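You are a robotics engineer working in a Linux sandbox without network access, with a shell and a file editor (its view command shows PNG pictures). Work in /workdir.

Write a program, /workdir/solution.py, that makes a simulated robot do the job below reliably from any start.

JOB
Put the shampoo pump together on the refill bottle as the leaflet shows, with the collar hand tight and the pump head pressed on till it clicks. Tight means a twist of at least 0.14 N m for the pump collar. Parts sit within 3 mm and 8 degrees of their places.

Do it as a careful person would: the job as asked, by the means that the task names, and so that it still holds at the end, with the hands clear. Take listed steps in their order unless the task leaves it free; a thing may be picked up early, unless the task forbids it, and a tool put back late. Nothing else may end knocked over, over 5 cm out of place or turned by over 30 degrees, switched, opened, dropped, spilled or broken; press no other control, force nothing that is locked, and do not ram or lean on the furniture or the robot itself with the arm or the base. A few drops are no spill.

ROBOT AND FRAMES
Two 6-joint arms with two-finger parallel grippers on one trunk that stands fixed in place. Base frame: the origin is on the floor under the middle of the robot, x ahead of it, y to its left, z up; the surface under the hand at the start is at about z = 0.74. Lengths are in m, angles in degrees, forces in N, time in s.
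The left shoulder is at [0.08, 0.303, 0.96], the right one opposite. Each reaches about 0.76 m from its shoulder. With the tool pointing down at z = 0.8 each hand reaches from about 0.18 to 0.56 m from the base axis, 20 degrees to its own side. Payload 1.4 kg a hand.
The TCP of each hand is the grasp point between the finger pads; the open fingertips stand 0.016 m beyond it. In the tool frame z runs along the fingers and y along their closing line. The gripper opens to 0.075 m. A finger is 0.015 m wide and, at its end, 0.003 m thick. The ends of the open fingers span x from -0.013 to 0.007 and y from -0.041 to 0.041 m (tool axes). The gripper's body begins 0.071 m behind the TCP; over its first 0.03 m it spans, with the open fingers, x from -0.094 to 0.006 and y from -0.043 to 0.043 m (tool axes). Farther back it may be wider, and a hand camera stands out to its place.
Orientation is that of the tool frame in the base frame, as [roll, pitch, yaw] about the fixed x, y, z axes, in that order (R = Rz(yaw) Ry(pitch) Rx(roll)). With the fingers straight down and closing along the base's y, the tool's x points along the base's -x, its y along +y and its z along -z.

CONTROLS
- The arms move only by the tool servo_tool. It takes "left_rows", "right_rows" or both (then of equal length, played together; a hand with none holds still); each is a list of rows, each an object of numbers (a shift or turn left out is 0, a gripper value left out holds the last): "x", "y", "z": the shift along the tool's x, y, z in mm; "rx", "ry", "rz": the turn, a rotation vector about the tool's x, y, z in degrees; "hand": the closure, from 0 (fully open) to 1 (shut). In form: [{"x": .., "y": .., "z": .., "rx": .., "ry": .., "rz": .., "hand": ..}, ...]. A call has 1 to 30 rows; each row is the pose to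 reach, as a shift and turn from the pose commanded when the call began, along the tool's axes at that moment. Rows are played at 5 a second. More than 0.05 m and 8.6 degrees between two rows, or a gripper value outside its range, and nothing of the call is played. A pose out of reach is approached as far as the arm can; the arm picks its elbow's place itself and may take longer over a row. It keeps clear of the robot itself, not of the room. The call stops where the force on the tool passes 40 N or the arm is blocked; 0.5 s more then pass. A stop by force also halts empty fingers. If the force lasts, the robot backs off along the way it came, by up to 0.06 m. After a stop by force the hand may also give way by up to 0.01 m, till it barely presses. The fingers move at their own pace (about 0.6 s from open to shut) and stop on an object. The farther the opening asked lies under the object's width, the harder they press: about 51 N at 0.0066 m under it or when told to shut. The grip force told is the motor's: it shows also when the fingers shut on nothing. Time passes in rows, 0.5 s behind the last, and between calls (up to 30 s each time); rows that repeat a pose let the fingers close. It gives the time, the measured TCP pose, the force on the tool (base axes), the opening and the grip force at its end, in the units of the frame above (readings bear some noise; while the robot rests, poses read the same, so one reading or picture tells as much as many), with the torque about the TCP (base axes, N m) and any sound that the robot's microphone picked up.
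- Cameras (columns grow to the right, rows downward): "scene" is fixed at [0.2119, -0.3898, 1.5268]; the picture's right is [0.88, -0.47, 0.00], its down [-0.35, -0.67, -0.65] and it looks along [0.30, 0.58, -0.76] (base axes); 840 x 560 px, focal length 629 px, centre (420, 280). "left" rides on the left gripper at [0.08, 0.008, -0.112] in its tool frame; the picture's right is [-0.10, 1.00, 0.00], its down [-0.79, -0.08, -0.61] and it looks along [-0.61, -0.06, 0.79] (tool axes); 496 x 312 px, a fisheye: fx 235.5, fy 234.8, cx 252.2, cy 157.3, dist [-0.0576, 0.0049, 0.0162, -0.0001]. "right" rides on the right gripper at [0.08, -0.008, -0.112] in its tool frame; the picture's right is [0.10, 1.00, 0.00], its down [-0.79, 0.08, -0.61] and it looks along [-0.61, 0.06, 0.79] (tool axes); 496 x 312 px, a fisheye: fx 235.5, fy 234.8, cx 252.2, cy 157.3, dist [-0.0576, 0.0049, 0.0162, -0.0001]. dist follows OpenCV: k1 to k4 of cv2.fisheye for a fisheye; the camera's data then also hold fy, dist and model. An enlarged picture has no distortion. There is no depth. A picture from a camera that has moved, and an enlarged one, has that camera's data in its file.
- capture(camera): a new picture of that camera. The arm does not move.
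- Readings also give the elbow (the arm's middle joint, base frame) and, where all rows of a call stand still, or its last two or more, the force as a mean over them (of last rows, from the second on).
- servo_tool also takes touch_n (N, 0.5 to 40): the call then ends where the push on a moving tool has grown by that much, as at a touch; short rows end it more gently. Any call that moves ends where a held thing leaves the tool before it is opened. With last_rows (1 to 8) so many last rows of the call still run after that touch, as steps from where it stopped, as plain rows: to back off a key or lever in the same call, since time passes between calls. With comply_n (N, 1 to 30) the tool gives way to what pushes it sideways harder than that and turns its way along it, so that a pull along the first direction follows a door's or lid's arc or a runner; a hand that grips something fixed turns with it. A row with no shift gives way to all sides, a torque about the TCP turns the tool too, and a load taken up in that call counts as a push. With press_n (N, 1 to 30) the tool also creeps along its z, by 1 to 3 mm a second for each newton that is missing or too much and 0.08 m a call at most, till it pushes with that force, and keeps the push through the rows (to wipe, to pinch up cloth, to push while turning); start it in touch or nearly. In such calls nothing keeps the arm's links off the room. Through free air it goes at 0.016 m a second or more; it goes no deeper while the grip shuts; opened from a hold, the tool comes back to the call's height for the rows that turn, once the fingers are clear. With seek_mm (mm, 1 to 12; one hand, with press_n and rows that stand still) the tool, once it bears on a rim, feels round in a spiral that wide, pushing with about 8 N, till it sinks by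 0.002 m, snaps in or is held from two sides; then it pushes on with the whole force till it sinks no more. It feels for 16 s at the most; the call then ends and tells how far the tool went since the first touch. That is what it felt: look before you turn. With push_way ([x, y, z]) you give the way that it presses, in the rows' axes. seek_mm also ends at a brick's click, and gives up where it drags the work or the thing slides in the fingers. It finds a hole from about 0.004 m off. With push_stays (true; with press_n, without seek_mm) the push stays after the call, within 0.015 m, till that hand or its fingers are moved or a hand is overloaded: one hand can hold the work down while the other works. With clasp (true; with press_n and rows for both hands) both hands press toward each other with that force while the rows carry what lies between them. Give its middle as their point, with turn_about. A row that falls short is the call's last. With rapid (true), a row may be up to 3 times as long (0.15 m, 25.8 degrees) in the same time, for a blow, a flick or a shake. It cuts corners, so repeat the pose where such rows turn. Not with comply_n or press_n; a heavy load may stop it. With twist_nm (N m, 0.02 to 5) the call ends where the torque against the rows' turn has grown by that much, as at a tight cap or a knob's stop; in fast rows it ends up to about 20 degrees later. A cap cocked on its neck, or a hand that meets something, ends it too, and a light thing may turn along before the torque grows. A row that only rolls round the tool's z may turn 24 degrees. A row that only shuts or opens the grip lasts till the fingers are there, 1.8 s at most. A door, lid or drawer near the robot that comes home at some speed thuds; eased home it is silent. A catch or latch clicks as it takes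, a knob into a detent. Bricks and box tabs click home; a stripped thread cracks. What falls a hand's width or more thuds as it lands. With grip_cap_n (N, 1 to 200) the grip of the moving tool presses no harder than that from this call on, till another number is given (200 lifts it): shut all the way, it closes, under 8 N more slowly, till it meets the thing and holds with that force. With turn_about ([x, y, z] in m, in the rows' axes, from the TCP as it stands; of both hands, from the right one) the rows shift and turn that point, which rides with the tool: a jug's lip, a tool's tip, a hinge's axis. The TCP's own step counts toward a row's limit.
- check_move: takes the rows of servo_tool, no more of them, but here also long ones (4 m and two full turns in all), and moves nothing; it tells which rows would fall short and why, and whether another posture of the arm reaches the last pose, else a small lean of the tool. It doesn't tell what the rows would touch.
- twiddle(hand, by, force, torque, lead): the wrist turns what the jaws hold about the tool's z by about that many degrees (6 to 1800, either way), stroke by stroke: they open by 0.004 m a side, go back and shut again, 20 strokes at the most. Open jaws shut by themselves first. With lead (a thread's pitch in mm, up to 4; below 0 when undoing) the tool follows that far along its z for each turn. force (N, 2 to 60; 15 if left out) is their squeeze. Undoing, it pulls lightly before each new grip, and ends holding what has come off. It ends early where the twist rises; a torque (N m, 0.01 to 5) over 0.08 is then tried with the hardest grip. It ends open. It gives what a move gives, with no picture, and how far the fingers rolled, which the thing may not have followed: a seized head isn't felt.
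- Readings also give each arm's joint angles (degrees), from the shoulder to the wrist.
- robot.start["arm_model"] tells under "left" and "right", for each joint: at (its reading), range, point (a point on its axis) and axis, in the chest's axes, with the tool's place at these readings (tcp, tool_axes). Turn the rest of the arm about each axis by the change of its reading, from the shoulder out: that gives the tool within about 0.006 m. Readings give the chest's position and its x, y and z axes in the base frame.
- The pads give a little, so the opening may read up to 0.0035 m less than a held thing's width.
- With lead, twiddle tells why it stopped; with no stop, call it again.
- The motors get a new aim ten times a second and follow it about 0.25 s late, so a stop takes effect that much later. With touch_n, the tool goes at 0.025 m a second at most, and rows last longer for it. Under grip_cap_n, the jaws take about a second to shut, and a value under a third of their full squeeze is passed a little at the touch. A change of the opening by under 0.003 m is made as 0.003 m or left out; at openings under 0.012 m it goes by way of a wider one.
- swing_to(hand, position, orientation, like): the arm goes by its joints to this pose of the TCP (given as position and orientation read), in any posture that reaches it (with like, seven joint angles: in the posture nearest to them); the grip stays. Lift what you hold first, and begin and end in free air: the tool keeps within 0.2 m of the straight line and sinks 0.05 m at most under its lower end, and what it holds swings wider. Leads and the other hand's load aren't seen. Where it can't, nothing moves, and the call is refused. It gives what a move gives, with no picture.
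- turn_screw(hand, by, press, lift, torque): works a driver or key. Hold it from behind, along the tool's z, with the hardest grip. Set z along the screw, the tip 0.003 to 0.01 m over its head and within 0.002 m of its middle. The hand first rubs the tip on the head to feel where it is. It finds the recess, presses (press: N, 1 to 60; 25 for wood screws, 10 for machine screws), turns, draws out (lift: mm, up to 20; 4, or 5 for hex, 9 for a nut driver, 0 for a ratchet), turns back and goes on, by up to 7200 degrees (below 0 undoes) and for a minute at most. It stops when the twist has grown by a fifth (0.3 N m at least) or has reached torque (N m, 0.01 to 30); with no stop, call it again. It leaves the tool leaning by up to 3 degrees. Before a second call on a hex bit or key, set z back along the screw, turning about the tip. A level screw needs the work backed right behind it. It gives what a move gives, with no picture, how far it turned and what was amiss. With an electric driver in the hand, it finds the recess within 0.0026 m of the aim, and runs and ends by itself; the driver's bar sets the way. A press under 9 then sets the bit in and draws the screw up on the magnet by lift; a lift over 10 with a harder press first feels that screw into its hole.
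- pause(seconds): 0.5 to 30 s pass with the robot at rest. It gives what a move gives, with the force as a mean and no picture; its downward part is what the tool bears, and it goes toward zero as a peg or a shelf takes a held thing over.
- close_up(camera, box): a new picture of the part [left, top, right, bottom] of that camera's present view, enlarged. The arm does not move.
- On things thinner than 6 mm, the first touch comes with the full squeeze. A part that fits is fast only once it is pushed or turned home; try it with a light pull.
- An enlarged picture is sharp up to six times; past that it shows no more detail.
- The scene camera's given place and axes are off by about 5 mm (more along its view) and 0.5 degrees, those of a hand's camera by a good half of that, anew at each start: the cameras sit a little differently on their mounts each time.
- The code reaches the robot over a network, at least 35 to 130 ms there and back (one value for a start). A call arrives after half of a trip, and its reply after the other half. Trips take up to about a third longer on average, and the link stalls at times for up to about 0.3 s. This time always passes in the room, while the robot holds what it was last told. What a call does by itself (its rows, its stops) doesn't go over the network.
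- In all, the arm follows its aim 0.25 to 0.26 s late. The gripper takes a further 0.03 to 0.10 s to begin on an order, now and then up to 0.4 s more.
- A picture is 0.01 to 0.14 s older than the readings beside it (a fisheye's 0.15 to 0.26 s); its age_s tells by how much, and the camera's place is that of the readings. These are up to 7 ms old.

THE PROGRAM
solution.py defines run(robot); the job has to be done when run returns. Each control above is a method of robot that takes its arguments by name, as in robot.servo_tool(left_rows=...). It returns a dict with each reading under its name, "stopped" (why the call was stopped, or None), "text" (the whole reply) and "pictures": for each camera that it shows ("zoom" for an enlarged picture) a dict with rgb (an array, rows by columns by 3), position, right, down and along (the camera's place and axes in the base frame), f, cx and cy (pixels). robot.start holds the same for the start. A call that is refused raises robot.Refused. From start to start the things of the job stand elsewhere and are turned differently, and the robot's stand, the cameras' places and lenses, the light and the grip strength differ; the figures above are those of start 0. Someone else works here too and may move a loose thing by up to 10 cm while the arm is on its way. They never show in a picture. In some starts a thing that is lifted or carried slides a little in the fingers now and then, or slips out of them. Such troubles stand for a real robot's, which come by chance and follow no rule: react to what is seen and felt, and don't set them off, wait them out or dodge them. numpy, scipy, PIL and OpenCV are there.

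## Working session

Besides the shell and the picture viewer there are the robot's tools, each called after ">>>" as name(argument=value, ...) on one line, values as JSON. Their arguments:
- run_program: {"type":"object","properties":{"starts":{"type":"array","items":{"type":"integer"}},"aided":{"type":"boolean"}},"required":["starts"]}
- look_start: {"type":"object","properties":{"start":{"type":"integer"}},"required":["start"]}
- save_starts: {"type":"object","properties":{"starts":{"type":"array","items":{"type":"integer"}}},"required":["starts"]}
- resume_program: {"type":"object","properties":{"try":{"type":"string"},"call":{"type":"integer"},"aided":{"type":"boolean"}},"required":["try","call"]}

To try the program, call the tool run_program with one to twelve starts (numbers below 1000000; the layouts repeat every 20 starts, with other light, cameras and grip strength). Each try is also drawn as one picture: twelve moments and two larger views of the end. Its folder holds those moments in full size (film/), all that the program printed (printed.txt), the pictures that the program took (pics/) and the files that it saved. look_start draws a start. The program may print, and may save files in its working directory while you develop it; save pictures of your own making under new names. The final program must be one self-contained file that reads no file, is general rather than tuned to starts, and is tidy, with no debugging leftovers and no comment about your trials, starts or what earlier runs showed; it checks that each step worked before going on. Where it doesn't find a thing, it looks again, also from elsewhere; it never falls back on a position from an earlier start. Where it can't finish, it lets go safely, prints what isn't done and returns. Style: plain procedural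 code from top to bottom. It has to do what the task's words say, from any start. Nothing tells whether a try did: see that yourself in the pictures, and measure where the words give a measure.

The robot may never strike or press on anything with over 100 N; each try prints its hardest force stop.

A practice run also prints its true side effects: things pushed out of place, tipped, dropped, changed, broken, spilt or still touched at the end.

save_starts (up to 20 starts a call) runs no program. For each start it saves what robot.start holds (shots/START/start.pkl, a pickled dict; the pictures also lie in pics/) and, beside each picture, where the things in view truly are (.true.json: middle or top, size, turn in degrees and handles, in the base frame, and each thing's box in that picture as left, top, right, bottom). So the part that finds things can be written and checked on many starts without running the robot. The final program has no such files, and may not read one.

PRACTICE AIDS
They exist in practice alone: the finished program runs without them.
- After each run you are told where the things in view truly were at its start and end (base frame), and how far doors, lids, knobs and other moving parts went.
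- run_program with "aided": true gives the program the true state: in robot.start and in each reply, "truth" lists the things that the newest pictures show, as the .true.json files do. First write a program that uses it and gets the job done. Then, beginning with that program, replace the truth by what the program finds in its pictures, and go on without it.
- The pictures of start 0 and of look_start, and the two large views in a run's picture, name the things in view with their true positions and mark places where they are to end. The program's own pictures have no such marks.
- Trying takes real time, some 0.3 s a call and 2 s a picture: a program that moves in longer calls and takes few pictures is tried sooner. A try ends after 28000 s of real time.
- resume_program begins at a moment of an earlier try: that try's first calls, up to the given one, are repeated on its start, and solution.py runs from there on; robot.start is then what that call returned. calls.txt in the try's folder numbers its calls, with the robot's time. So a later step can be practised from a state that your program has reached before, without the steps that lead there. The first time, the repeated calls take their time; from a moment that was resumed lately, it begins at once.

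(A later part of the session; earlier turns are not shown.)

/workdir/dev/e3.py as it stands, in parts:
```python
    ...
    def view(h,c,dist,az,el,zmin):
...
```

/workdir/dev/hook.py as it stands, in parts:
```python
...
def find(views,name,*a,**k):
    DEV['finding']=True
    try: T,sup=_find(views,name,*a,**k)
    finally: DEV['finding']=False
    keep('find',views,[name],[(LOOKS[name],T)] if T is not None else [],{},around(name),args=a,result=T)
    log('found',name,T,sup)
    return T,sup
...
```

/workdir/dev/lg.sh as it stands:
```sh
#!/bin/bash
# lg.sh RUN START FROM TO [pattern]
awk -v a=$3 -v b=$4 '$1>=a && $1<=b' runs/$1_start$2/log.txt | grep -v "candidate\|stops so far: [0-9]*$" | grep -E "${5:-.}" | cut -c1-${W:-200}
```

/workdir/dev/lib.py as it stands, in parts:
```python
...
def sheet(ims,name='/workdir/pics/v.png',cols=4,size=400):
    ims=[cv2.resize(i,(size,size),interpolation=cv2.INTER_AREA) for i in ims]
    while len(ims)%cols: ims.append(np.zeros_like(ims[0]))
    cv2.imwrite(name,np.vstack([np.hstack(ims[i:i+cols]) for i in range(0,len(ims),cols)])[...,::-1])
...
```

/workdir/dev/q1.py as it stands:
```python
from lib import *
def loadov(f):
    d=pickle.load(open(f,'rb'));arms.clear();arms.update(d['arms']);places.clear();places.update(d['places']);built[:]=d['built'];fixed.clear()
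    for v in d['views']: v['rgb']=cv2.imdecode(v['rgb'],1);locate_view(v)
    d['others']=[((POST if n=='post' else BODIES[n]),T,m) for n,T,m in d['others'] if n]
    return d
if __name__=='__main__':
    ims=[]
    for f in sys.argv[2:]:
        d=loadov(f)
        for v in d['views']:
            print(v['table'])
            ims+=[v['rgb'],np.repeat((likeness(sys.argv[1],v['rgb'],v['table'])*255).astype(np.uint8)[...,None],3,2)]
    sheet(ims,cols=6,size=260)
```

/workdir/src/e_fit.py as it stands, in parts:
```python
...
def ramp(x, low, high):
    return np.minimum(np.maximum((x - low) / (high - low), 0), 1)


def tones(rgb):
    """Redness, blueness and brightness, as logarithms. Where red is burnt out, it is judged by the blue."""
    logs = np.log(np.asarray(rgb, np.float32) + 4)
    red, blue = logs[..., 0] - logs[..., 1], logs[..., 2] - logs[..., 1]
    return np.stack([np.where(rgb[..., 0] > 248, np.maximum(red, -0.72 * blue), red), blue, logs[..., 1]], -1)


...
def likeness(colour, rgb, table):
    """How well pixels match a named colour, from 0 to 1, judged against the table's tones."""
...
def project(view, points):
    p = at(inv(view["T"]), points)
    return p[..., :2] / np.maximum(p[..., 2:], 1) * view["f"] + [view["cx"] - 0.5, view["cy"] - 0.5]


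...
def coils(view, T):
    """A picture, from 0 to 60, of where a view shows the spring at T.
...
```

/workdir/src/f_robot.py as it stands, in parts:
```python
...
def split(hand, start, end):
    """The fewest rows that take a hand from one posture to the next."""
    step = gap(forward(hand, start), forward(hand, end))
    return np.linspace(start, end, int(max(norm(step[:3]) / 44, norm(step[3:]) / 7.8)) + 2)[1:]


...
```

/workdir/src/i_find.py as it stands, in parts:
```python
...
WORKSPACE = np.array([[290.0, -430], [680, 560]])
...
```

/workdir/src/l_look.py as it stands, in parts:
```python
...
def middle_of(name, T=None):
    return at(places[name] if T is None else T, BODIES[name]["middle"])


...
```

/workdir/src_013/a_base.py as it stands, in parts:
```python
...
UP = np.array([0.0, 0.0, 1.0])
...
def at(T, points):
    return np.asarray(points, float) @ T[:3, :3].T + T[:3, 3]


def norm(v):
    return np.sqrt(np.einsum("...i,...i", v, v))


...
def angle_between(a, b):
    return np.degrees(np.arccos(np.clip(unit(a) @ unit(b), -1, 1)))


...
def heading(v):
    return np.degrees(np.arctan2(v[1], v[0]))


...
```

View /workdir/pics/v.png

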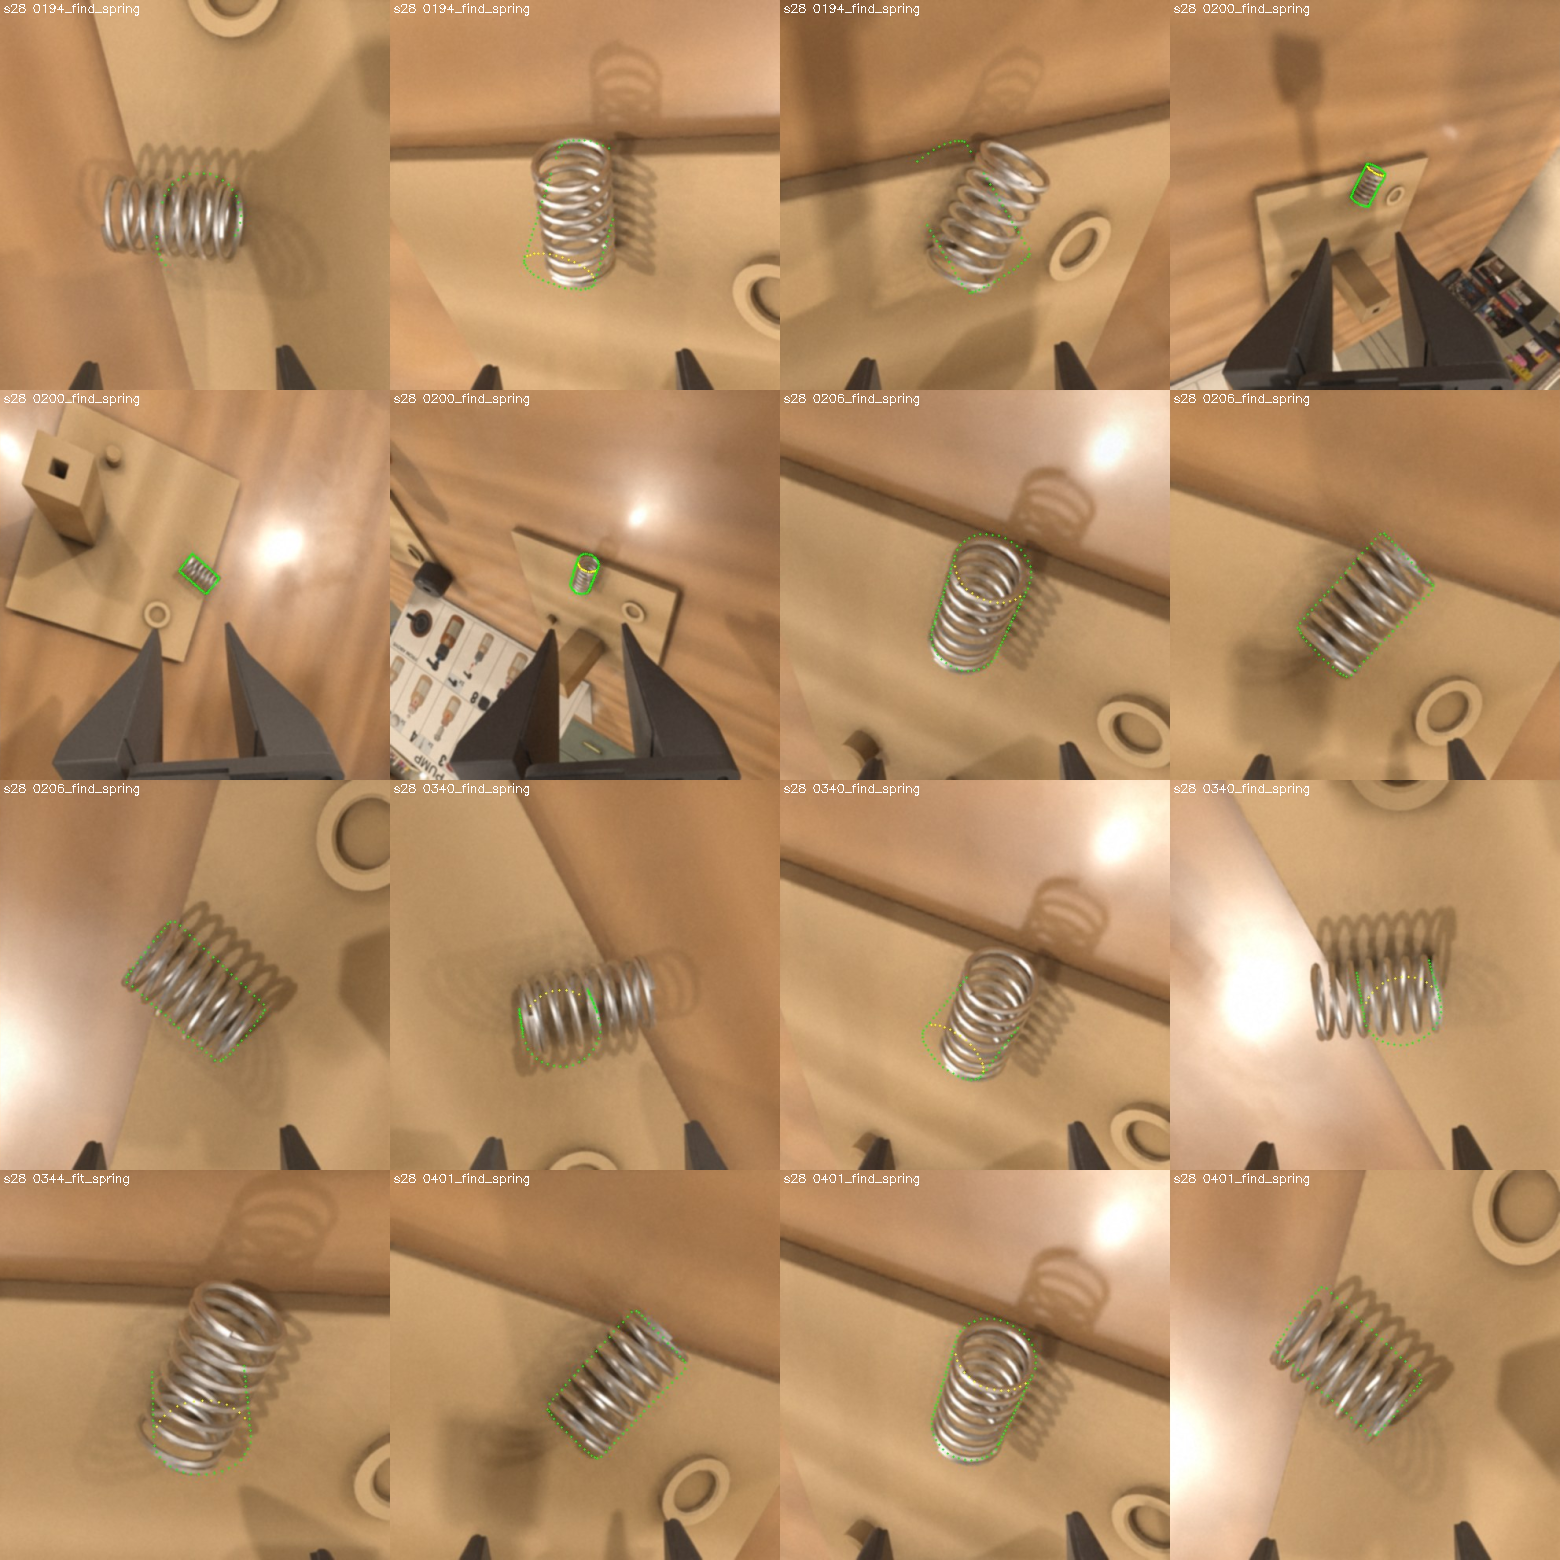

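```bash
cd /workdir; W=260 dev/lg.sh 015 28 180 420 "found|TRUTH|PROBLEM" | head -40; grep candidate runs/015_start28/log.txt | awk '$1>=190 && $1<=210' | cut -c1-220
```

```text
184 314s    TRUTH ball [388.   1. 884.] tilt 2 yaw -50.00 z [137. 150.] age 0 
184 314s    TRUTH bottle [389.   1. 801.] tilt 0 yaw -96.00 z [  0. 122.] age 0 err [-1.37 -2.6   2.14] tilt 0.00 
187 319s    TRUTH ball [388.   1. 828.] tilt 2 yaw -50.00 z [81. 94.] age 0 err [-1.59 -3.45 58.12] tilt 0.16 
187 319s    TRUTH bottle [389.   1. 801.] tilt 0 yaw -96.00 z [  0. 122.] age 0 err [-1.37 -2.6   2.14] tilt 0.00 
194 339s found spring <[457.6 271.8 739.8] z[0.43 0.08 0.9 ] y-2> 0.35
200 354s found spring <[447.  282.6 756.5] z[ 0.91 -0.42  0.03] y-114> 0.43
206 367s found spring <[473.8 270.3 755.4] z[-0.89  0.45  0.06] y-92> 0.38
214 390s found spring <[457.2 289.2 744.7] z[-0.22 -0.39  0.9 ] y70> 0.29
222 411s found spring <[457.8 278.  737.7] z[ 0.43 -0.05  0.9 ] y-10> 0.34
228 425s found spring <[474.5 270.1 754.8] z[-0.88  0.47  0.07] y62> 0.36
234 438s found spring <[237.6 191.8 736.6] z[ 0.09 -0.09  0.99] y-124> 0.09
240 451s found spring <[438.4  85.5 745.4] z[-0.22  0.98  0.  ] y-168> 0.03
246 466s found spring None 0
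252 483s found spring <[281.5  34.3 763. ] z[-0.5  -0.84 -0.19] y145> 0.14
258 498s found spring <[288.6 566.4 737.1] z[-0.01  0.02  1.  ] y-5> 0.06
265 515s found spring <[ 438.6 -222.1  745.6] z[ 0.26 -0.96  0.  ] y14> 0.02
271 529s found spring <[ 276.8 -174.6  745.5] z[0.89 0.45 0.03] y108> 0.13
277 543s found spring <[ 572.6 -429.1  737.1] z[ 0.01 -0.08  1.  ] y-78> 0.02
283 556s found spring None 0
283 556s PROBLEM the spring is nowhere to be seen
293 575s found bottle <[382.7   4.  741.6] z[0. 0. 1.] y104> 0.78
293 575s    TRUTH bottle [389.   1. 801.] tilt 0 yaw -96.00 z [  0. 122.] age 0 err [-0.69  1.84  1.6 ] tilt 0.00 
300 590s found spring <[474.5 272.4 755.9] z[-0.9   0.43  0.04] y-112> 0.40
306 603s found spring <[467.5 278.5 737. ] z[ 0.01 -0.03  1.  ] y89> 0.40
312 617s found spring <[446.7 277.3 755. ] z[ 0.97 -0.16  0.17] y86> 0.32
320 640s found spring <[448.  288.6 753.4] z[ 0.57 -0.78  0.26] y-121> 0.33
327 655s found spring <[474.9 280.  752.1] z[-0.96  0.09  0.25] y-96> 0.39
334 672s found spring <[463.7 274.2 742.2] z[-0.41  0.    0.91] y-178> 0.34
340 685s found spring <[463.6 273.5 737.2] z[ 0.12 -0.    0.99] y5> 0.46
340 685s    TRUTH spring [468. 276. 757.] tilt 90 yaw -115.00 z [ 5. 28.] age 0 err [ 4.09 -4.13 -4.97] tilt 6.61 
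346 700s PROBLEM the spring is not where it was
356 718s found bottle <[381.9   1.1 741.3] z[0.   0.01 1.  ] y101> 0.79
356 718s    TRUTH bottle [389.   1. 801.] tilt 0 yaw -96.00 z [  0. 122.] age 0 err [-1.47 -1.13  1.31] tilt 0.00 
362 732s found spring <[476.5 271.3 756.4] z[-0.91  0.42  0.01] y65> 0.38
368 746s found spring <[467.8 273.1 735.7] z[-0.05  0.06  1.  ] y79> 0.38
374 760s found spring <[448.6 282.4 758.2] z[ 0.92 -0.4  -0.  ] y66> 0.40
381 781s found spring <[444.2 275.7 762.1] z[ 0.86  0.27 -0.43] y60> 0.42
388 796s found spring <[468.6 269.6 761.6] z[-0.57  0.75 -0.34] y42> 0.37
395 813s found spring <[464.5 272.1 735.9] z[ 0.06 -0.03  1.  ] y-161> 0.32
401 826s found spring <[475.  270.4 755.3] z[-0.89  0.45  0.06] y26> 0.45
194 339s   candidate spring <[458.9 276.1 740.4] z[ 0.38 -0.06  0.92] y-2> 0.25 <[457.6 271.8 739.8] z[0.43 0.08 0.9 ] y-2> 0.35
194 339s   candidate spring <[466.1 273.9 748.8] z[-0.34  0.23  0.91] y24> 0.23 <[468.2 273.9 748.3] z[-0.32  0.21  0.92] y24> 0.25
194 339s   candidate spring <[474.7 273.6 759.2] z[-0.99  0.12 -0.05] y-96> 0.30 <[475.2 274.4 760.7] z[-0.95  0.14 -0.29] y-93> 0.30
200 354s   candidate spring <[332.4 215.3 737.1] z[0.01 0.   1.  ] y178> 0.18 <[332.  216.6 736.9] z[ 0.03 -0.03  1.  ] y178> 0.02
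200 354s   candidate spring <[451.6 274.9 737.3] z[ 0.01 -0.04  1.  ] y-84> 0.18 <[454.9 274.5 733.8] z[-0.07  0.16  0.98] y-85> 0.25
200 354s   candidate spring <[447.5 273.7 757.2] z[0.96 0.21 0.17] y111> 0.20 <[447.3 277.7 751.6] z[ 0.93 -0.04  0.36] y108> 0.26
200 354s   candidate spring <[448.7 284.1 757.8] z[ 0.73 -0.68  0.02] y-132> 0.20 <[447.  282.6 756.5] z[ 0.91 -0.42  0.03] y-114> 0.43
206 367s   candidate spring <[467.1 271.7 739.5] z[-0.23  0.09  0.97] y-167> 0.23 <[466.9 266.8 739.1] z[-0.1   0.4   0.91] y-170> 0.28
206 367s   candidate spring <[454.5 281.4 742.4] z[ 0.35 -0.21  0.91] y6> 0.22 <[451.9 279.5 745.3] z[ 0.5  -0.23  0.84] y8> 0.24
206 367s   candidate spring <[472.7 270.5 757.8] z[-0.88  0.46  0.12] y-75> 0.27 <[473.8 270.3 755.4] z[-0.89  0.45  0.06] y-92> 0.38
```

```bash
cd /workdir; cat dev/lib.py; ls runs/*/ov/*find_spring.pkl | wc -l; ls runs/*/ov/*find_spring.pkl | sed 's/\/ov.*//' | uniq -c; ls runs/*/ov/*fit_spring.pkl | sed 's/\/ov.*//' | uniq -c; cat dev/s5.py; cat dev/all.sh; ls data | head -50
```

```text
import glob,pickle,sys,os,time
for f in sorted(glob.glob('/workdir/src/*.py')): exec(compile(open(f).read(),f,'exec'))
np.set_printoptions(precision=2,suppress=True,linewidth=200)
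VERB='-v' in sys.argv
def fmt(a):
    if isinstance(a,np.ndarray) and a.shape==(4,4): return '<%s z%s>'%(a[:3,3].round(1),a[:3,2].round(2))
    if isinstance(a,(tuple,list)): return '['+' '.join(map(fmt,a))+']'
    if isinstance(a,dict): return '{'+', '.join(f'{k}: {fmt(v)}' for k,v in a.items())+'}'
    return '%.2f'%a if isinstance(a,float) else str(a)
def log(*a):
    if VERB: print(*map(fmt,a))
def sheet(ims,name='/workdir/pics/v.png',cols=4,size=400):
    ims=[cv2.resize(i,(size,size),interpolation=cv2.INTER_AREA) for i in ims]
    while len(ims)%cols: ims.append(np.zeros_like(ims[0]))
    cv2.imwrite(name,np.vstack([np.hstack(ims[i:i+cols]) for i in range(0,len(ims),cols)])[...,::-1])
def dump(*a): pass
def overlay(view,things,cam=None,others=()):
    v=dict(view,T=view['T'] if cam is None else cam);im=cv2.resize(view['rgb'],None,fx=2,fy=2,interpolation=cv2.INTER_CUBIC)
    for body,T in things:
        p,t,a,free=visible_edges(v,body,T,[*view['hands'],*others,*[(b,U,0) for b,U in things if U is not T]])
        for u,f in zip(project(v,p),free): cv2.circle(im,tuple((u*2+.5).round().astype(int).tolist()),1,(0,255,0) if f else (255,255,0),-1)
    return im
NAMES={'bottle':'refill bottle','seal':'neck seal','barrel':'pump barrel','ball':'valve ball','spring':'pump spring','piston':'piston','collar':'pump collar','head':'pump head','valve board':'valve board','plunger board':'plunger board'}
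def load(k):
    d=pickle.load(open(f'/workdir/data/survey{k}.pkl','rb'))
    arms.clear();arms.update(d['arms']);places.clear();fixed.clear()
    for v in d['views']: v['rgb']=cv2.imdecode(v['rgb'],1);locate_view(v)
    return d
40
      1 runs/011_start9
      1 runs/013_start3
      1 runs/013_start6
      4 runs/013_start7
      1 runs/013_start8
      1 runs/015_start22
      1 runs/015_start25
     29 runs/015_start28
      1 runs/015_start29
      2 runs/011_start9
      2 runs/013_start11
      2 runs/013_start13
      2 runs/013_start3
      2 runs/013_start6
      6 runs/013_start7
      2 runs/013_start8
      2 runs/015_start20
      2 runs/015_start22
      2 runs/015_start25
      4 runs/015_start28
      2 runs/015_start29
      2 runs/015_start31
      2 runs/015_start33
      2 runs/015_start36
from lib import *
def prepare(k):
    d=load(k);V=d['views']
    for h in SIDE:
        arms[h]['table']=np.median([tones(v['rgb'][::8,::8]) for v in V if v['hand']==h],(0,1,2))
    for v in V: v['table']=table_tones(v['rgb'],arms[v['hand']]['table'])
    return d,V
if __name__=='__main__':
  for k in [int(a) for a in sys.argv[1:] if a!='-v']:
    sups={};d,V=prepare(k);t0=time.time()
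    fixed['leaflet']=find_leaflet(d['spots']);find_boards(V)
    for n in ['bottle','collar','piston','seal','barrel','head','spring','ball']:
        T,sup=find(V,n)
        if sup>SEEN: places[n]=T
        sups[n]=sup
    G=level();fixed['leaflet']=find_leaflet(at(G,d['spots']))
    A=np.array([np.array(d['truth'][NAMES[n]]['centre'])*1e3 for n in places]);B=np.array([at(places[n],BODIES[n]['middle']) for n in places])
    ok=norm(A-B)<25;a=A[ok]-A[ok].mean(0);b=B[ok]-B[ok].mean(0);yaw=np.degrees(np.arctan2((a[:,0]*b[:,1]-a[:,1]*b[:,0]).sum(),(a[:,:2]*b[:,:2]).sum()))
    Gg=shift(*B[ok].mean(0)[:2])@rz(yaw)@shift(*-A[ok].mean(0)[:2]);E=at(inv(Gg),B)-A
    print(k,gap(shift(510,50,740),G@shift(510,50,740))[2:5],' | '.join('%s %d,%d,%d %d'%(n[:3],*e.round(),round(angle_between(places[n][:3,2],UP)-d['truth'][NAMES[n]]['tilt']))+(' y%d'%wrap(heading(places[n][:3,0])-yaw-d['truth'][NAMES[n]]['yaw']) if n in ('head',*BOARDS) else '') for n,e in zip(places,E)),set(NAMES)-set(places) or '','t %.1f'%(time.time()-t0),'sup bottle %.2f spring %.2f'%(sups['bottle'],sups['spring']),flush=True)
    pickle.dump((dict(places),dict(arms),Gg,fixed['leaflet']),open(f'../data/found{k}.pkl','wb'))
export OMP_NUM_THREADS=1; python3 $1 $(seq 0 9) $2 > /tmp/a.txt 2>&1 & python3 $1 $(seq 10 19) $2 > /tmp/b.txt 2>&1; wait; cat /tmp/a.txt /tmp/b.txt > /tmp/all.txt
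bak
found0.pkl
found1.pkl
found10.pkl
found11.pkl
found12.pkl
found13.pkl
found14.pkl
found15.pkl
found16.pkl
found17.pkl
found18.pkl
found19.pkl
found2.pkl
found3.pkl
found4.pkl
found5.pkl
found6.pkl
found7.pkl
found8.pkl
found9.pkl
left_tips0.pkl
left_tips1.pkl
left_tips10.pkl
left_tips11.pkl
left_tips12.pkl
left_tips13.pkl
left_tips14.pkl
left_tips15.pkl
left_tips16.pkl
left_tips17.pkl
left_tips18.pkl
left_tips19.pkl
left_tips2.pkl
left_tips3.pkl
left_tips4.pkl
left_tips5.pkl
left_tips6.pkl
left_tips7.pkl
left_tips8.pkl
left_tips9.pkl
raw0.pkl
raw1.pkl
raw10.pkl
raw11.pkl
raw12.pkl
raw13.pkl
raw14.pkl
raw15.pkl
raw16.pkl
```

```bash
cd /workdir; cat > dev/v1.py <<'E'
from q1 import *
ims=[]
for f in sys.argv[1:]:
    d=loadov(f)
    t=d['truth']['pump spring'];c=at(d['gauge'],np.array(t['centre'])*1e3)
    for v in d['views'][:3]:
        px=v['f']/norm(c-v['T'][:3,3])
        k=cv2.getStructuringElement(cv2.MORPH_ELLIPSE,(int(3.5*px)|1,)*2)
        pic=tones(v['rgb'])@np.float32([[0,-2],[0,2],[1,0]])
        top=pic-cv2.morphologyEx(pic,cv2.MORPH_OPEN,k)
        thin=norm(cv2.morphologyEx(pic,cv2.MORPH_CLOSE,k)-cv2.morphologyEx(pic,cv2.MORPH_OPEN,k))
        cool=(tones(v['rgb'])-v['table'])@np.float32([-1,1,0])
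        g=lambda a:np.repeat((a.clip(0,1)*255).astype(np.uint8)[...,None],3,2)
        ims+=[v['rgb'],g(likeness('white',v['rgb'],v['table'])),g(cool/.6+.3),g(thin/.8),g(top[...,1]/.6),g(top[...,0]/.6)]
sheet(ims,cols=6,size=260)
E
cd dev; python3 v1.py ../runs/015_start28/ov/0194_find_spring.pkl ../runs/015_start28/ov/0340_find_spring.pkl
```

```text
(no output)
```

View /workdir/pics/v.png

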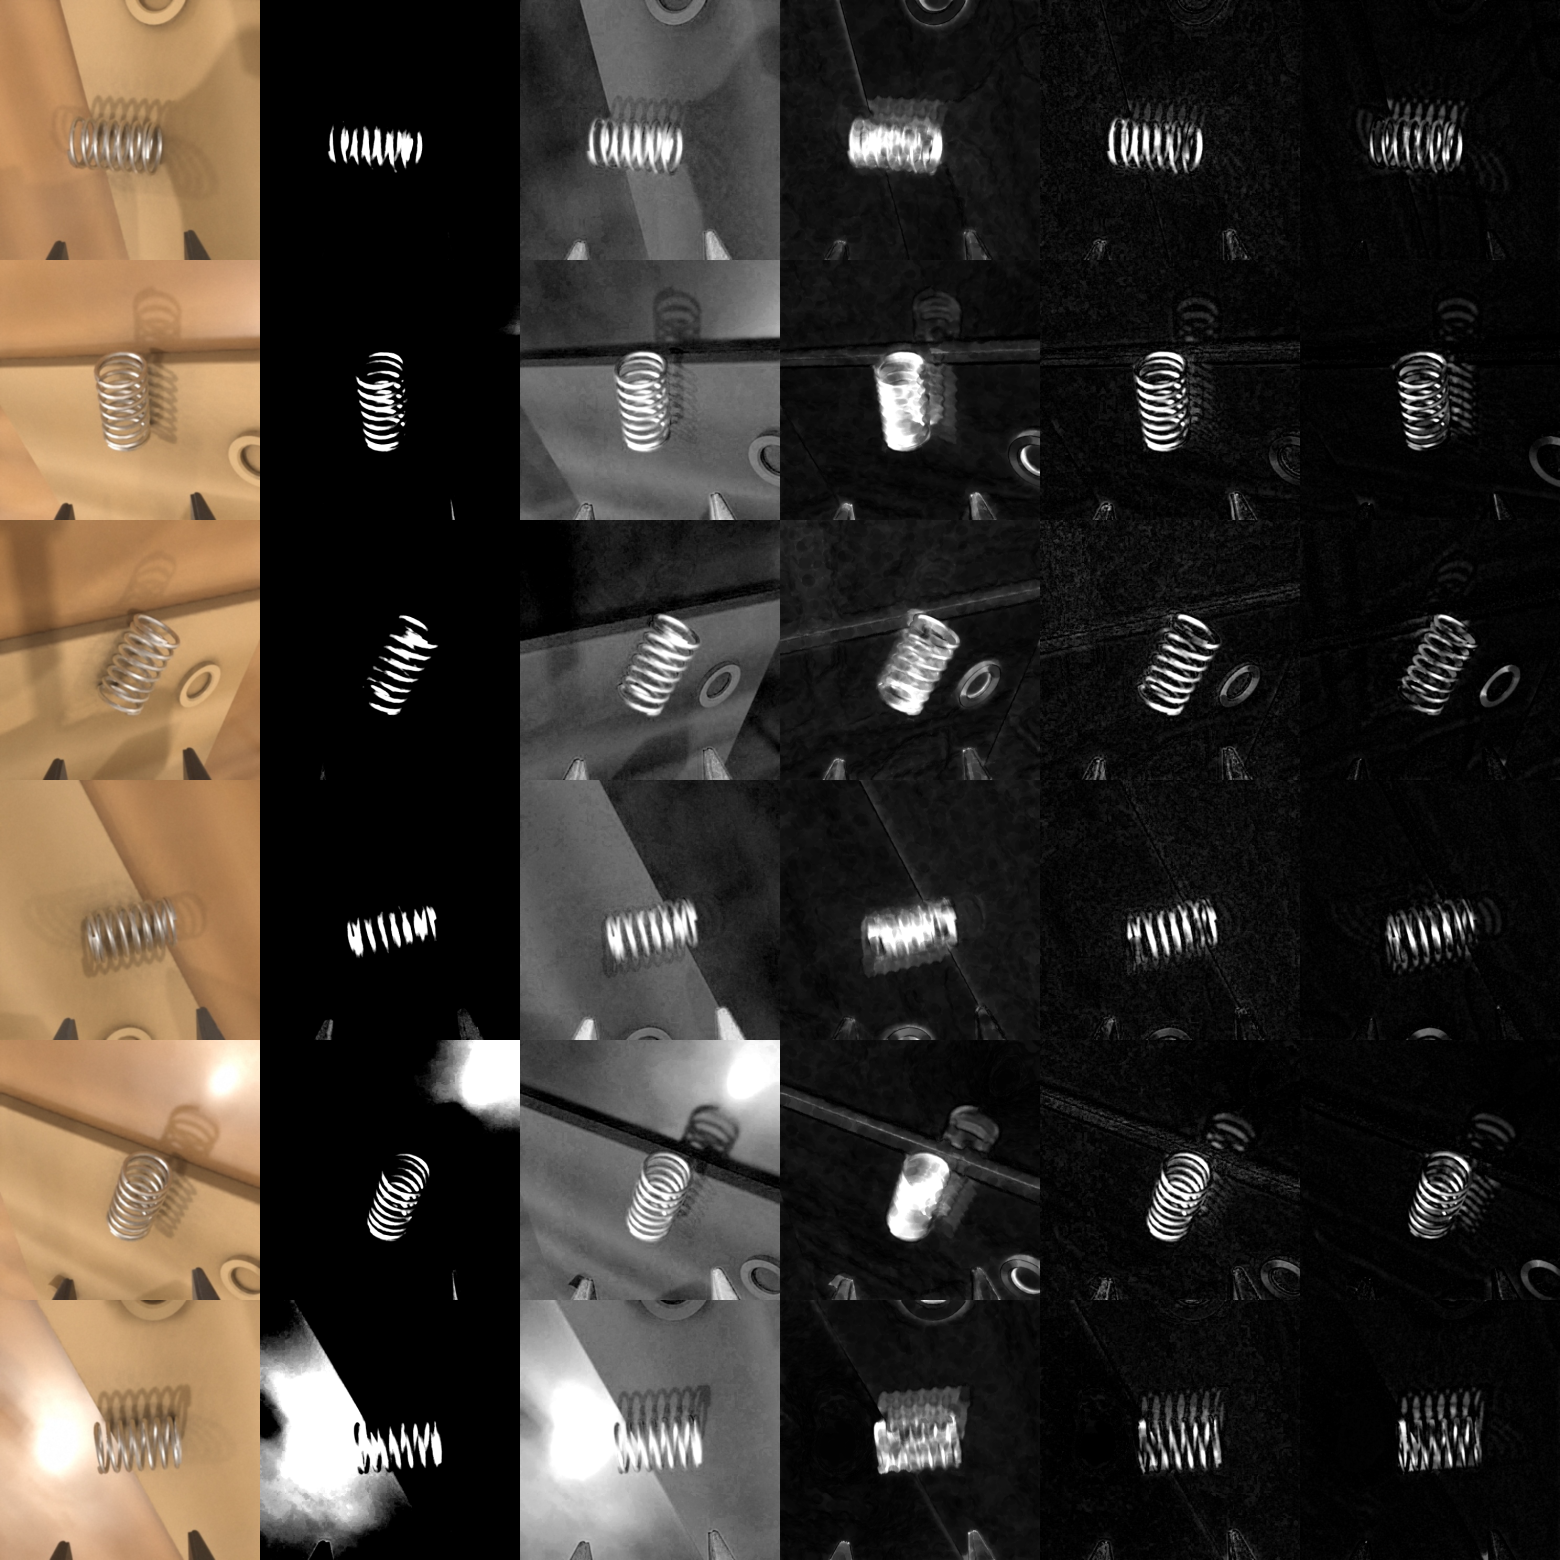

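```bash
cd /workdir; cp -r src src_015; cat dev/u2.py; cat dev/t3.py; cat dev/ed.py; cat > dev/v2.py <<'E'
from q1 import *
def true_spring(d):
    t=d['truth']['pump spring'];c=at(d['gauge'],np.array(t['centre'])*1e3);return t,c
for f in sorted(glob.glob('/workdir/runs/*/ov/*find_spring.pkl')):
    d=loadov(f)
    if 'pump spring' not in d['truth']: continue
    t,c=true_spring(d)
    reg=d['args'][0] if d['args'] else WORKSPACE
    inside=(c[:2]>reg[0]).all() and (c[:2]<reg[1]).all()
    t0=time.time();T,s=find(d['views'],'spring',reg)
    print(f[14:-16],len(d['views']),'in' if inside else 'OUT',int(np.ptp(reg[:,0])),'true tilt',t['tilt'],t['yaw'],'sup %.2f'%s,*((middle_of('spring',T)-c,'tilt %.0f head %.0f'%(angle_between(T[:3,2],UP),heading(T[:3,2])%180)) if T is not None else ()),'%.1fs'%(time.time()-t0),flush=True)
E
cd dev; python3 v2.py
```

```text
import sys,pickle,glob,re
sys.path.insert(0,'/workdir/dev')
from lib import *
name=sys.argv[1]
for k in sys.argv[2:]:
    fs=sorted(glob.glob(f'/workdir/runs/015_start{k}/ov/*fit_bottle*_{name}.pkl'))[:16]
    for f in fs:
        d=pickle.load(open(f,'rb'));P,S,C=d['result'];t=d['truth']
        if not any(name in a['holds'] for a in d['arms'].values()): continue
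        h=[h for h,a in d['arms'].items() if name in a['holds']][0];arms.update(d['arms'])
        B=P['bottle'];T=P[name];m=at(B,[0,0,139]);foot=T[:3,3];mid=at(T,BODIES[name]['middle'])
        tb=np.array(t['pump barrel']['centre'])*1e3;ts=np.array(t[NAMES[name]]['centre'])*1e3
        print(k,f.split('/')[-1][:4],h[0],'sup %.2f'%S[name],'foot-mouth',(foot-m).round(1),'mid',(mid-m)[:2].round(1),'true',(ts-tb)[:2].round(0),'z %.0f'%(ts[2]-740-15),'tilt %.1f'%angle_between(T[:3,2],UP),T[:2,2].round(2),'true',t[NAMES[name]]['tilt'],'bottle',t['refill bottle']['tilt'],'y',tool(h)[:2,1].round(1), 'lean %.0f'%angle_between(tool(h)[:3,2],-UP))
from q1 import *
import re
# replay the saved fits of a run with the present code
def replay(f,shake=0,seed=0):
    d=loadov(f);G=d['gauge'];names=list(d['guesses']);n=names[0];V=d['views']
    b,T,frame,doubt=d['guesses'][n]
    if len(names)==1:
        r=fit_hard(V,{n:guess(n,T,doubt[[0,2,3,5]])},around(n),[n],9)
        return d,n,r[0][n],r[1],None
    held=any(n in a['holds'] for a in arms.values())
    if shake and len(V)>1: V[1]=dict(V[1],T=shift(*np.random.default_rng(seed).normal(0,shake,3))@V[1]['T'])
    for v in V: v['doubt']=np.array([1,1,1,.12,.12,.12])
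    global last
    try: P,s=compare(V,n,(BODIES[n],T,frame,doubt),1,n!='ball' and (held or n!='spring'))
    except RuntimeError as e: P=T
    return d,n,P,last[1],inv(places['bottle'])@P
_fh=fit_hard
def fit_hard(*a):
    global last
    last=_fh(*a);return last
import lib;lib.fit_hard=fit_hard
def truth(d,n):
    t=d['truth'].get(NAMES[n]);return np.array(t['centre'])*1e3,t['tilt']
if __name__=='__main__':
  for f in sorted(glob.glob(sys.argv[1]))[::int(os.environ.get('S',1))]:
    t0=time.time();d,n,P,s,rel=replay(f);c,tilt=truth(d,n);tag=re.sub(r'.*start(\d+)/ov/(.*).pkl',r'\1:\2',f)
    old=d['result'][0][n]
    if rel is None: print(tag,fmt(s),'old %.2f'%d['result'][1][n],'err',at(inv(d['gauge']),middle_of(n,P))-c,'old',at(inv(d['gauge']),middle_of(n,old))-c,'tilt %.0f old %.0f true %.0f'%(angle_between(P[:3,2],UP),angle_between(old[:3,2],UP),tilt),flush=True)
    else:
        cb,_=truth(d,'bottle');e=(middle_of(n,P)-middle_of('bottle'))@d['gauge'][:3,:3]-(c-cb)
        out=[]
        for seed in range(int(os.environ.get('N',0))):
            r=replay(f,4,seed)[4];out.append('%.1f'%norm(at(r,BODIES[n]['middle'])-at(rel,BODIES[n]['middle'])))
        print(tag,len(d['views']),fmt(s),'old',fmt(d['result'][1]),'err',e.round(1),'tilt %.0f true %.0f'%(angle_between(P[:3,2],UP),tilt),'z %.0f'%rel[2,3],*out,'t %.1f'%(time.time()-t0),flush=True)
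def sub(f,a,b,n=1):
    f='/workdir/src/'+f+'.py' if '/' not in f else f
    s=open(f).read(); assert s.count(a)>=1,(f,a); assert n!=1 or s.count(a)==1,(f,a,s.count(a)); open(f,'w').write(s.replace(a,b))
def between(f,a,b,new):
    f='/workdir/src/'+f+'.py' if '/' not in f else f
    s=open(f).read(); i=s.index(a); j=s.index(b,i) if b else len(s); open(f,'w').write(s[:i]+new+s[j:])
011_start9/ov/0166 3 in 84 true tilt 0 -109.0 sup 0.77 [ 0.45  1.29 -1.51] tilt 0 head 165 1.5s
013_start3/ov/0265 3 in 84 true tilt 90 -1.0 sup 0.42 [ 3.14  1.18 -3.71] tilt 90 head 89 1.4s
013_start6/ov/0191 3 in 84 true tilt 0 -113.0 sup 0.69 [ 1.45 -0.6  -2.14] tilt 2 head 176 1.4s
013_start7/ov/0259 3 in 84 true tilt 90 -78.0 sup 0.47 [-0.65 -1.13 -0.6 ] tilt 87 head 12 1.4s
013_start7/ov/0279 3 in 84 true tilt 90 -78.0 sup 0.44 [ 0.6  -0.5  -4.18] tilt 89 head 14 1.0s
013_start7/ov/0299 3 in 84 true tilt 90 -78.0 sup 0.27 [ 0.1  -2.59 -1.41] tilt 78 head 25 1.0s
013_start7/ov/0319 3 in 84 true tilt 90 -78.0 sup 0.41 [ 0.59 -1.   -3.55] tilt 87 head 15 1.3s
013_start8/ov/0184 3 in 84 true tilt 90 -115.0 sup 0.46 [ 1.96 -0.45 -2.88] tilt 90 head 155 1.5s
015_start22/ov/0211 3 in 84 true tilt 0 -13.0 sup 0.55 [-0.71  0.61 -1.3 ] tilt 2 head 108 1.1s
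015_start25/ov/0188 3 in 84 true tilt 0 53.0 sup 0.62 [ 0.62 -0.9  -1.99] tilt 1 head 78 1.1s
015_start28/ov/0194 3 in 84 true tilt 90 -115.0 sup 0.40 [ 1.37 -0.3  -0.99] tilt 91 head 155 1.0s
015_start28/ov/0200 3 in 279 true tilt 90 -115.0 sup 0.38 [0.29 2.28 2.31] tilt 91 head 156 1.3s
015_start28/ov/0206 3 in 84 true tilt 90 -115.0 sup 0.34 [ 4.13 -5.42 -4.26] tilt 25 head 104 1.2s
015_start28/ov/0214 3 in 279 true tilt 90 -115.0 sup 0.32 [-3.59 -0.39  0.3 ] tilt 87 head 175 1.7s
015_start28/ov/0222 3 in 280 true tilt 90 -115.0 sup 0.29 [-1.3  -1.13  0.01] tilt 89 head 177 1.6s
015_start28/ov/0228 3 in 84 true tilt 90 -115.0 sup 0.39 [ 4.55 -4.03 -6.29] tilt 4 head 31 1.4s
015_start28/ov/0234 3 OUT 280 true tilt 90 -115.0 sup 0.13 [-21.55  10.64   8.67] tilt 8 head 99 1.5s
015_start28/ov/0240 3 OUT 280 true tilt 90 -115.0 sup 0.33 [ 203.99 -202.19    1.32] tilt 91 head 84 1.6s
015_start28/ov/0246 3 OUT 280 true tilt 90 -115.0 sup 0.17 [-57.14  96.66 -11.68] tilt 91 head 88 1.0s
015_start28/ov/0252 3 OUT 280 true tilt 90 -115.0 sup 0.13 [-177.93 -252.82   -2.24] tilt 6 head 119 1.7s
015_start28/ov/0258 3 OUT 280 true tilt 90 -115.0 sup 0.37 [-261.38   93.74  -11.45] tilt 89 head 92 1.5s
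015_start28/ov/0265 3 OUT 280 true tilt 90 -115.0 sup 0.35 [ 194.55 -349.5    -6.46] tilt 91 head 83 2.1s
015_start28/ov/0271 3 OUT 280 true tilt 90 -115.0 sup 0.13 [-176.29 -448.41   -4.25] tilt 7 head 124 2.1s
015_start28/ov/0277 3 OUT 280 true tilt 90 -115.0 sup 0.35 [ 193.89 -447.86   -8.54] tilt 80 head 3 1.5s
015_start28/ov/0283 3 OUT 280 true tilt 90 -115.0 sup 0.04 [-141.56 -679.44  -11.39] tilt 89 head 30 1.9s
015_start28/ov/0300 3 in 84 true tilt 90 -115.0 sup 0.29 [-0.88 -0.48  0.06] tilt 93 head 150 1.7s
015_start28/ov/0306 3 in 279 true tilt 90 -115.0 sup 0.42 [ 6.21  0.4  -5.55] tilt 2 head 132 1.7s
015_start28/ov/0312 3 in 84 true tilt 90 -115.0 sup 0.38 [ 0.45 -1.59  1.44] tilt 85 head 161 1.6s
015_start28/ov/0320 3 in 279 true tilt 90 -115.0 sup 0.36 [-2.15 -4.65  8.04] tilt 38 head 27 1.2s
015_start28/ov/0327 3 in 84 true tilt 90 -115.0 sup 0.41 [-0.66  3.85 -0.79] tilt 110 head 127 1.5s
015_start28/ov/0334 3 in 280 true tilt 90 -115.0 sup 0.31 [-1.46 -0.7   0.31] tilt 92 head 177 1.7s
015_start28/ov/0340 3 in 84 true tilt 90 -115.0 sup 0.43 [ 3.89 -3.14 -4.28] tilt 23 head 50 1.6s
015_start28/ov/0362 3 in 84 true tilt 90 -115.0 sup 0.40 [ 1.55  0.24 -0.26] tilt 90 head 155 1.7s
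015_start28/ov/0368 3 in 279 true tilt 90 -115.0 sup 0.42 [0.71 1.29 0.85] tilt 92 head 155 1.7s
015_start28/ov/0374 3 in 84 true tilt 90 -115.0 sup 0.36 [ 0.93 -1.14  1.14] tilt 90 head 158 1.9s
015_start28/ov/0381 3 in 279 true tilt 90 -115.0 sup 0.40 [-2.51 -1.99  5.16] tilt 38 head 24 2.0s
015_start28/ov/0388 3 in 84 true tilt 90 -115.0 sup 0.34 [-0.94  3.34 -0.78] tilt 110 head 127 1.7s
015_start28/ov/0395 3 in 280 true tilt 90 -115.0 sup 0.32 [ 2.92 -6.55 -5.61] tilt 10 head 10 1.8s
015_start28/ov/0401 3 in 84 true tilt 90 -115.0 sup 0.43 [ 0.56 -0.44 -0.88] tilt 87 head 154 1.6s
015_start29/ov/0187 3 in 84 true tilt 0 -109.0 sup 0.75 [-0.04 -1.62 -2.2 ] tilt 0 head 61 1.4s
```

```bash
cd /workdir/dev; cat > v3.py <<'E'
from q1 import *
def wires(view, point):
    size = int(4 * view["f"] / norm(point - view["T"][:3, 3])) | 1
    cool = cv2.GaussianBlur(tones(view["rgb"]) @ np.float32([-1, 1, 0]),(0,0),size/14)
    return cv2.morphologyEx(cool, cv2.MORPH_TOPHAT, np.ones((size, size))),size
ims=[]
g=lambda a:np.repeat((a.clip(0,1)*255).astype(np.uint8)[...,None],3,2)
for f in sys.argv[1:]:
    f,k=f.split(':')
    d=loadov(glob.glob('/workdir/runs/'+f+'*pkl')[0])
    t=d['truth']['pump spring'];c=at(d['gauge'],np.array(t['centre'])*1e3)
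    T=d['result'] if not isinstance(d['result'],tuple) else d['result'][0]['spring']
    for v in [d['views'][int(k)]]:
        w,size=wires(v,c);u=project(v,c).astype(int);r=int(size*7)
        crop=lambda a:a[max(u[1]-r,0):u[1]+r,max(u[0]-r,0):u[0]+r]
        m=ramp(w,.04,.14)
        k=cv2.getStructuringElement(cv2.MORPH_ELLIPSE,(int(size*1.3)|1,)*2)
        ims+=[crop(a) for a in [v['rgb'],g(coils(v,T)/60),g(m),g(cv2.morphologyEx(m,cv2.MORPH_CLOSE,k))]]
sheet(ims,cols=8,size=195)
E
python3 v3.py 015_start28/ov/0194:0 015_start28/ov/0194:1 015_start28/ov/0194:2 015_start28/ov/0200:0 015_start28/ov/0200:1 015_start28/ov/0362:0 015_start28/ov/0362:1 015_start28/ov/0362:2 013_start7/ov/0299:0 013_start7/ov/0299:1 013_start7/ov/0299:2 013_start3/ov/0265:0 013_start3/ov/0265:1 015_start22/ov/0211:0 015_start22/ov/0211:1 015_start25/ov/0188:2
```

```text
(no output)
```

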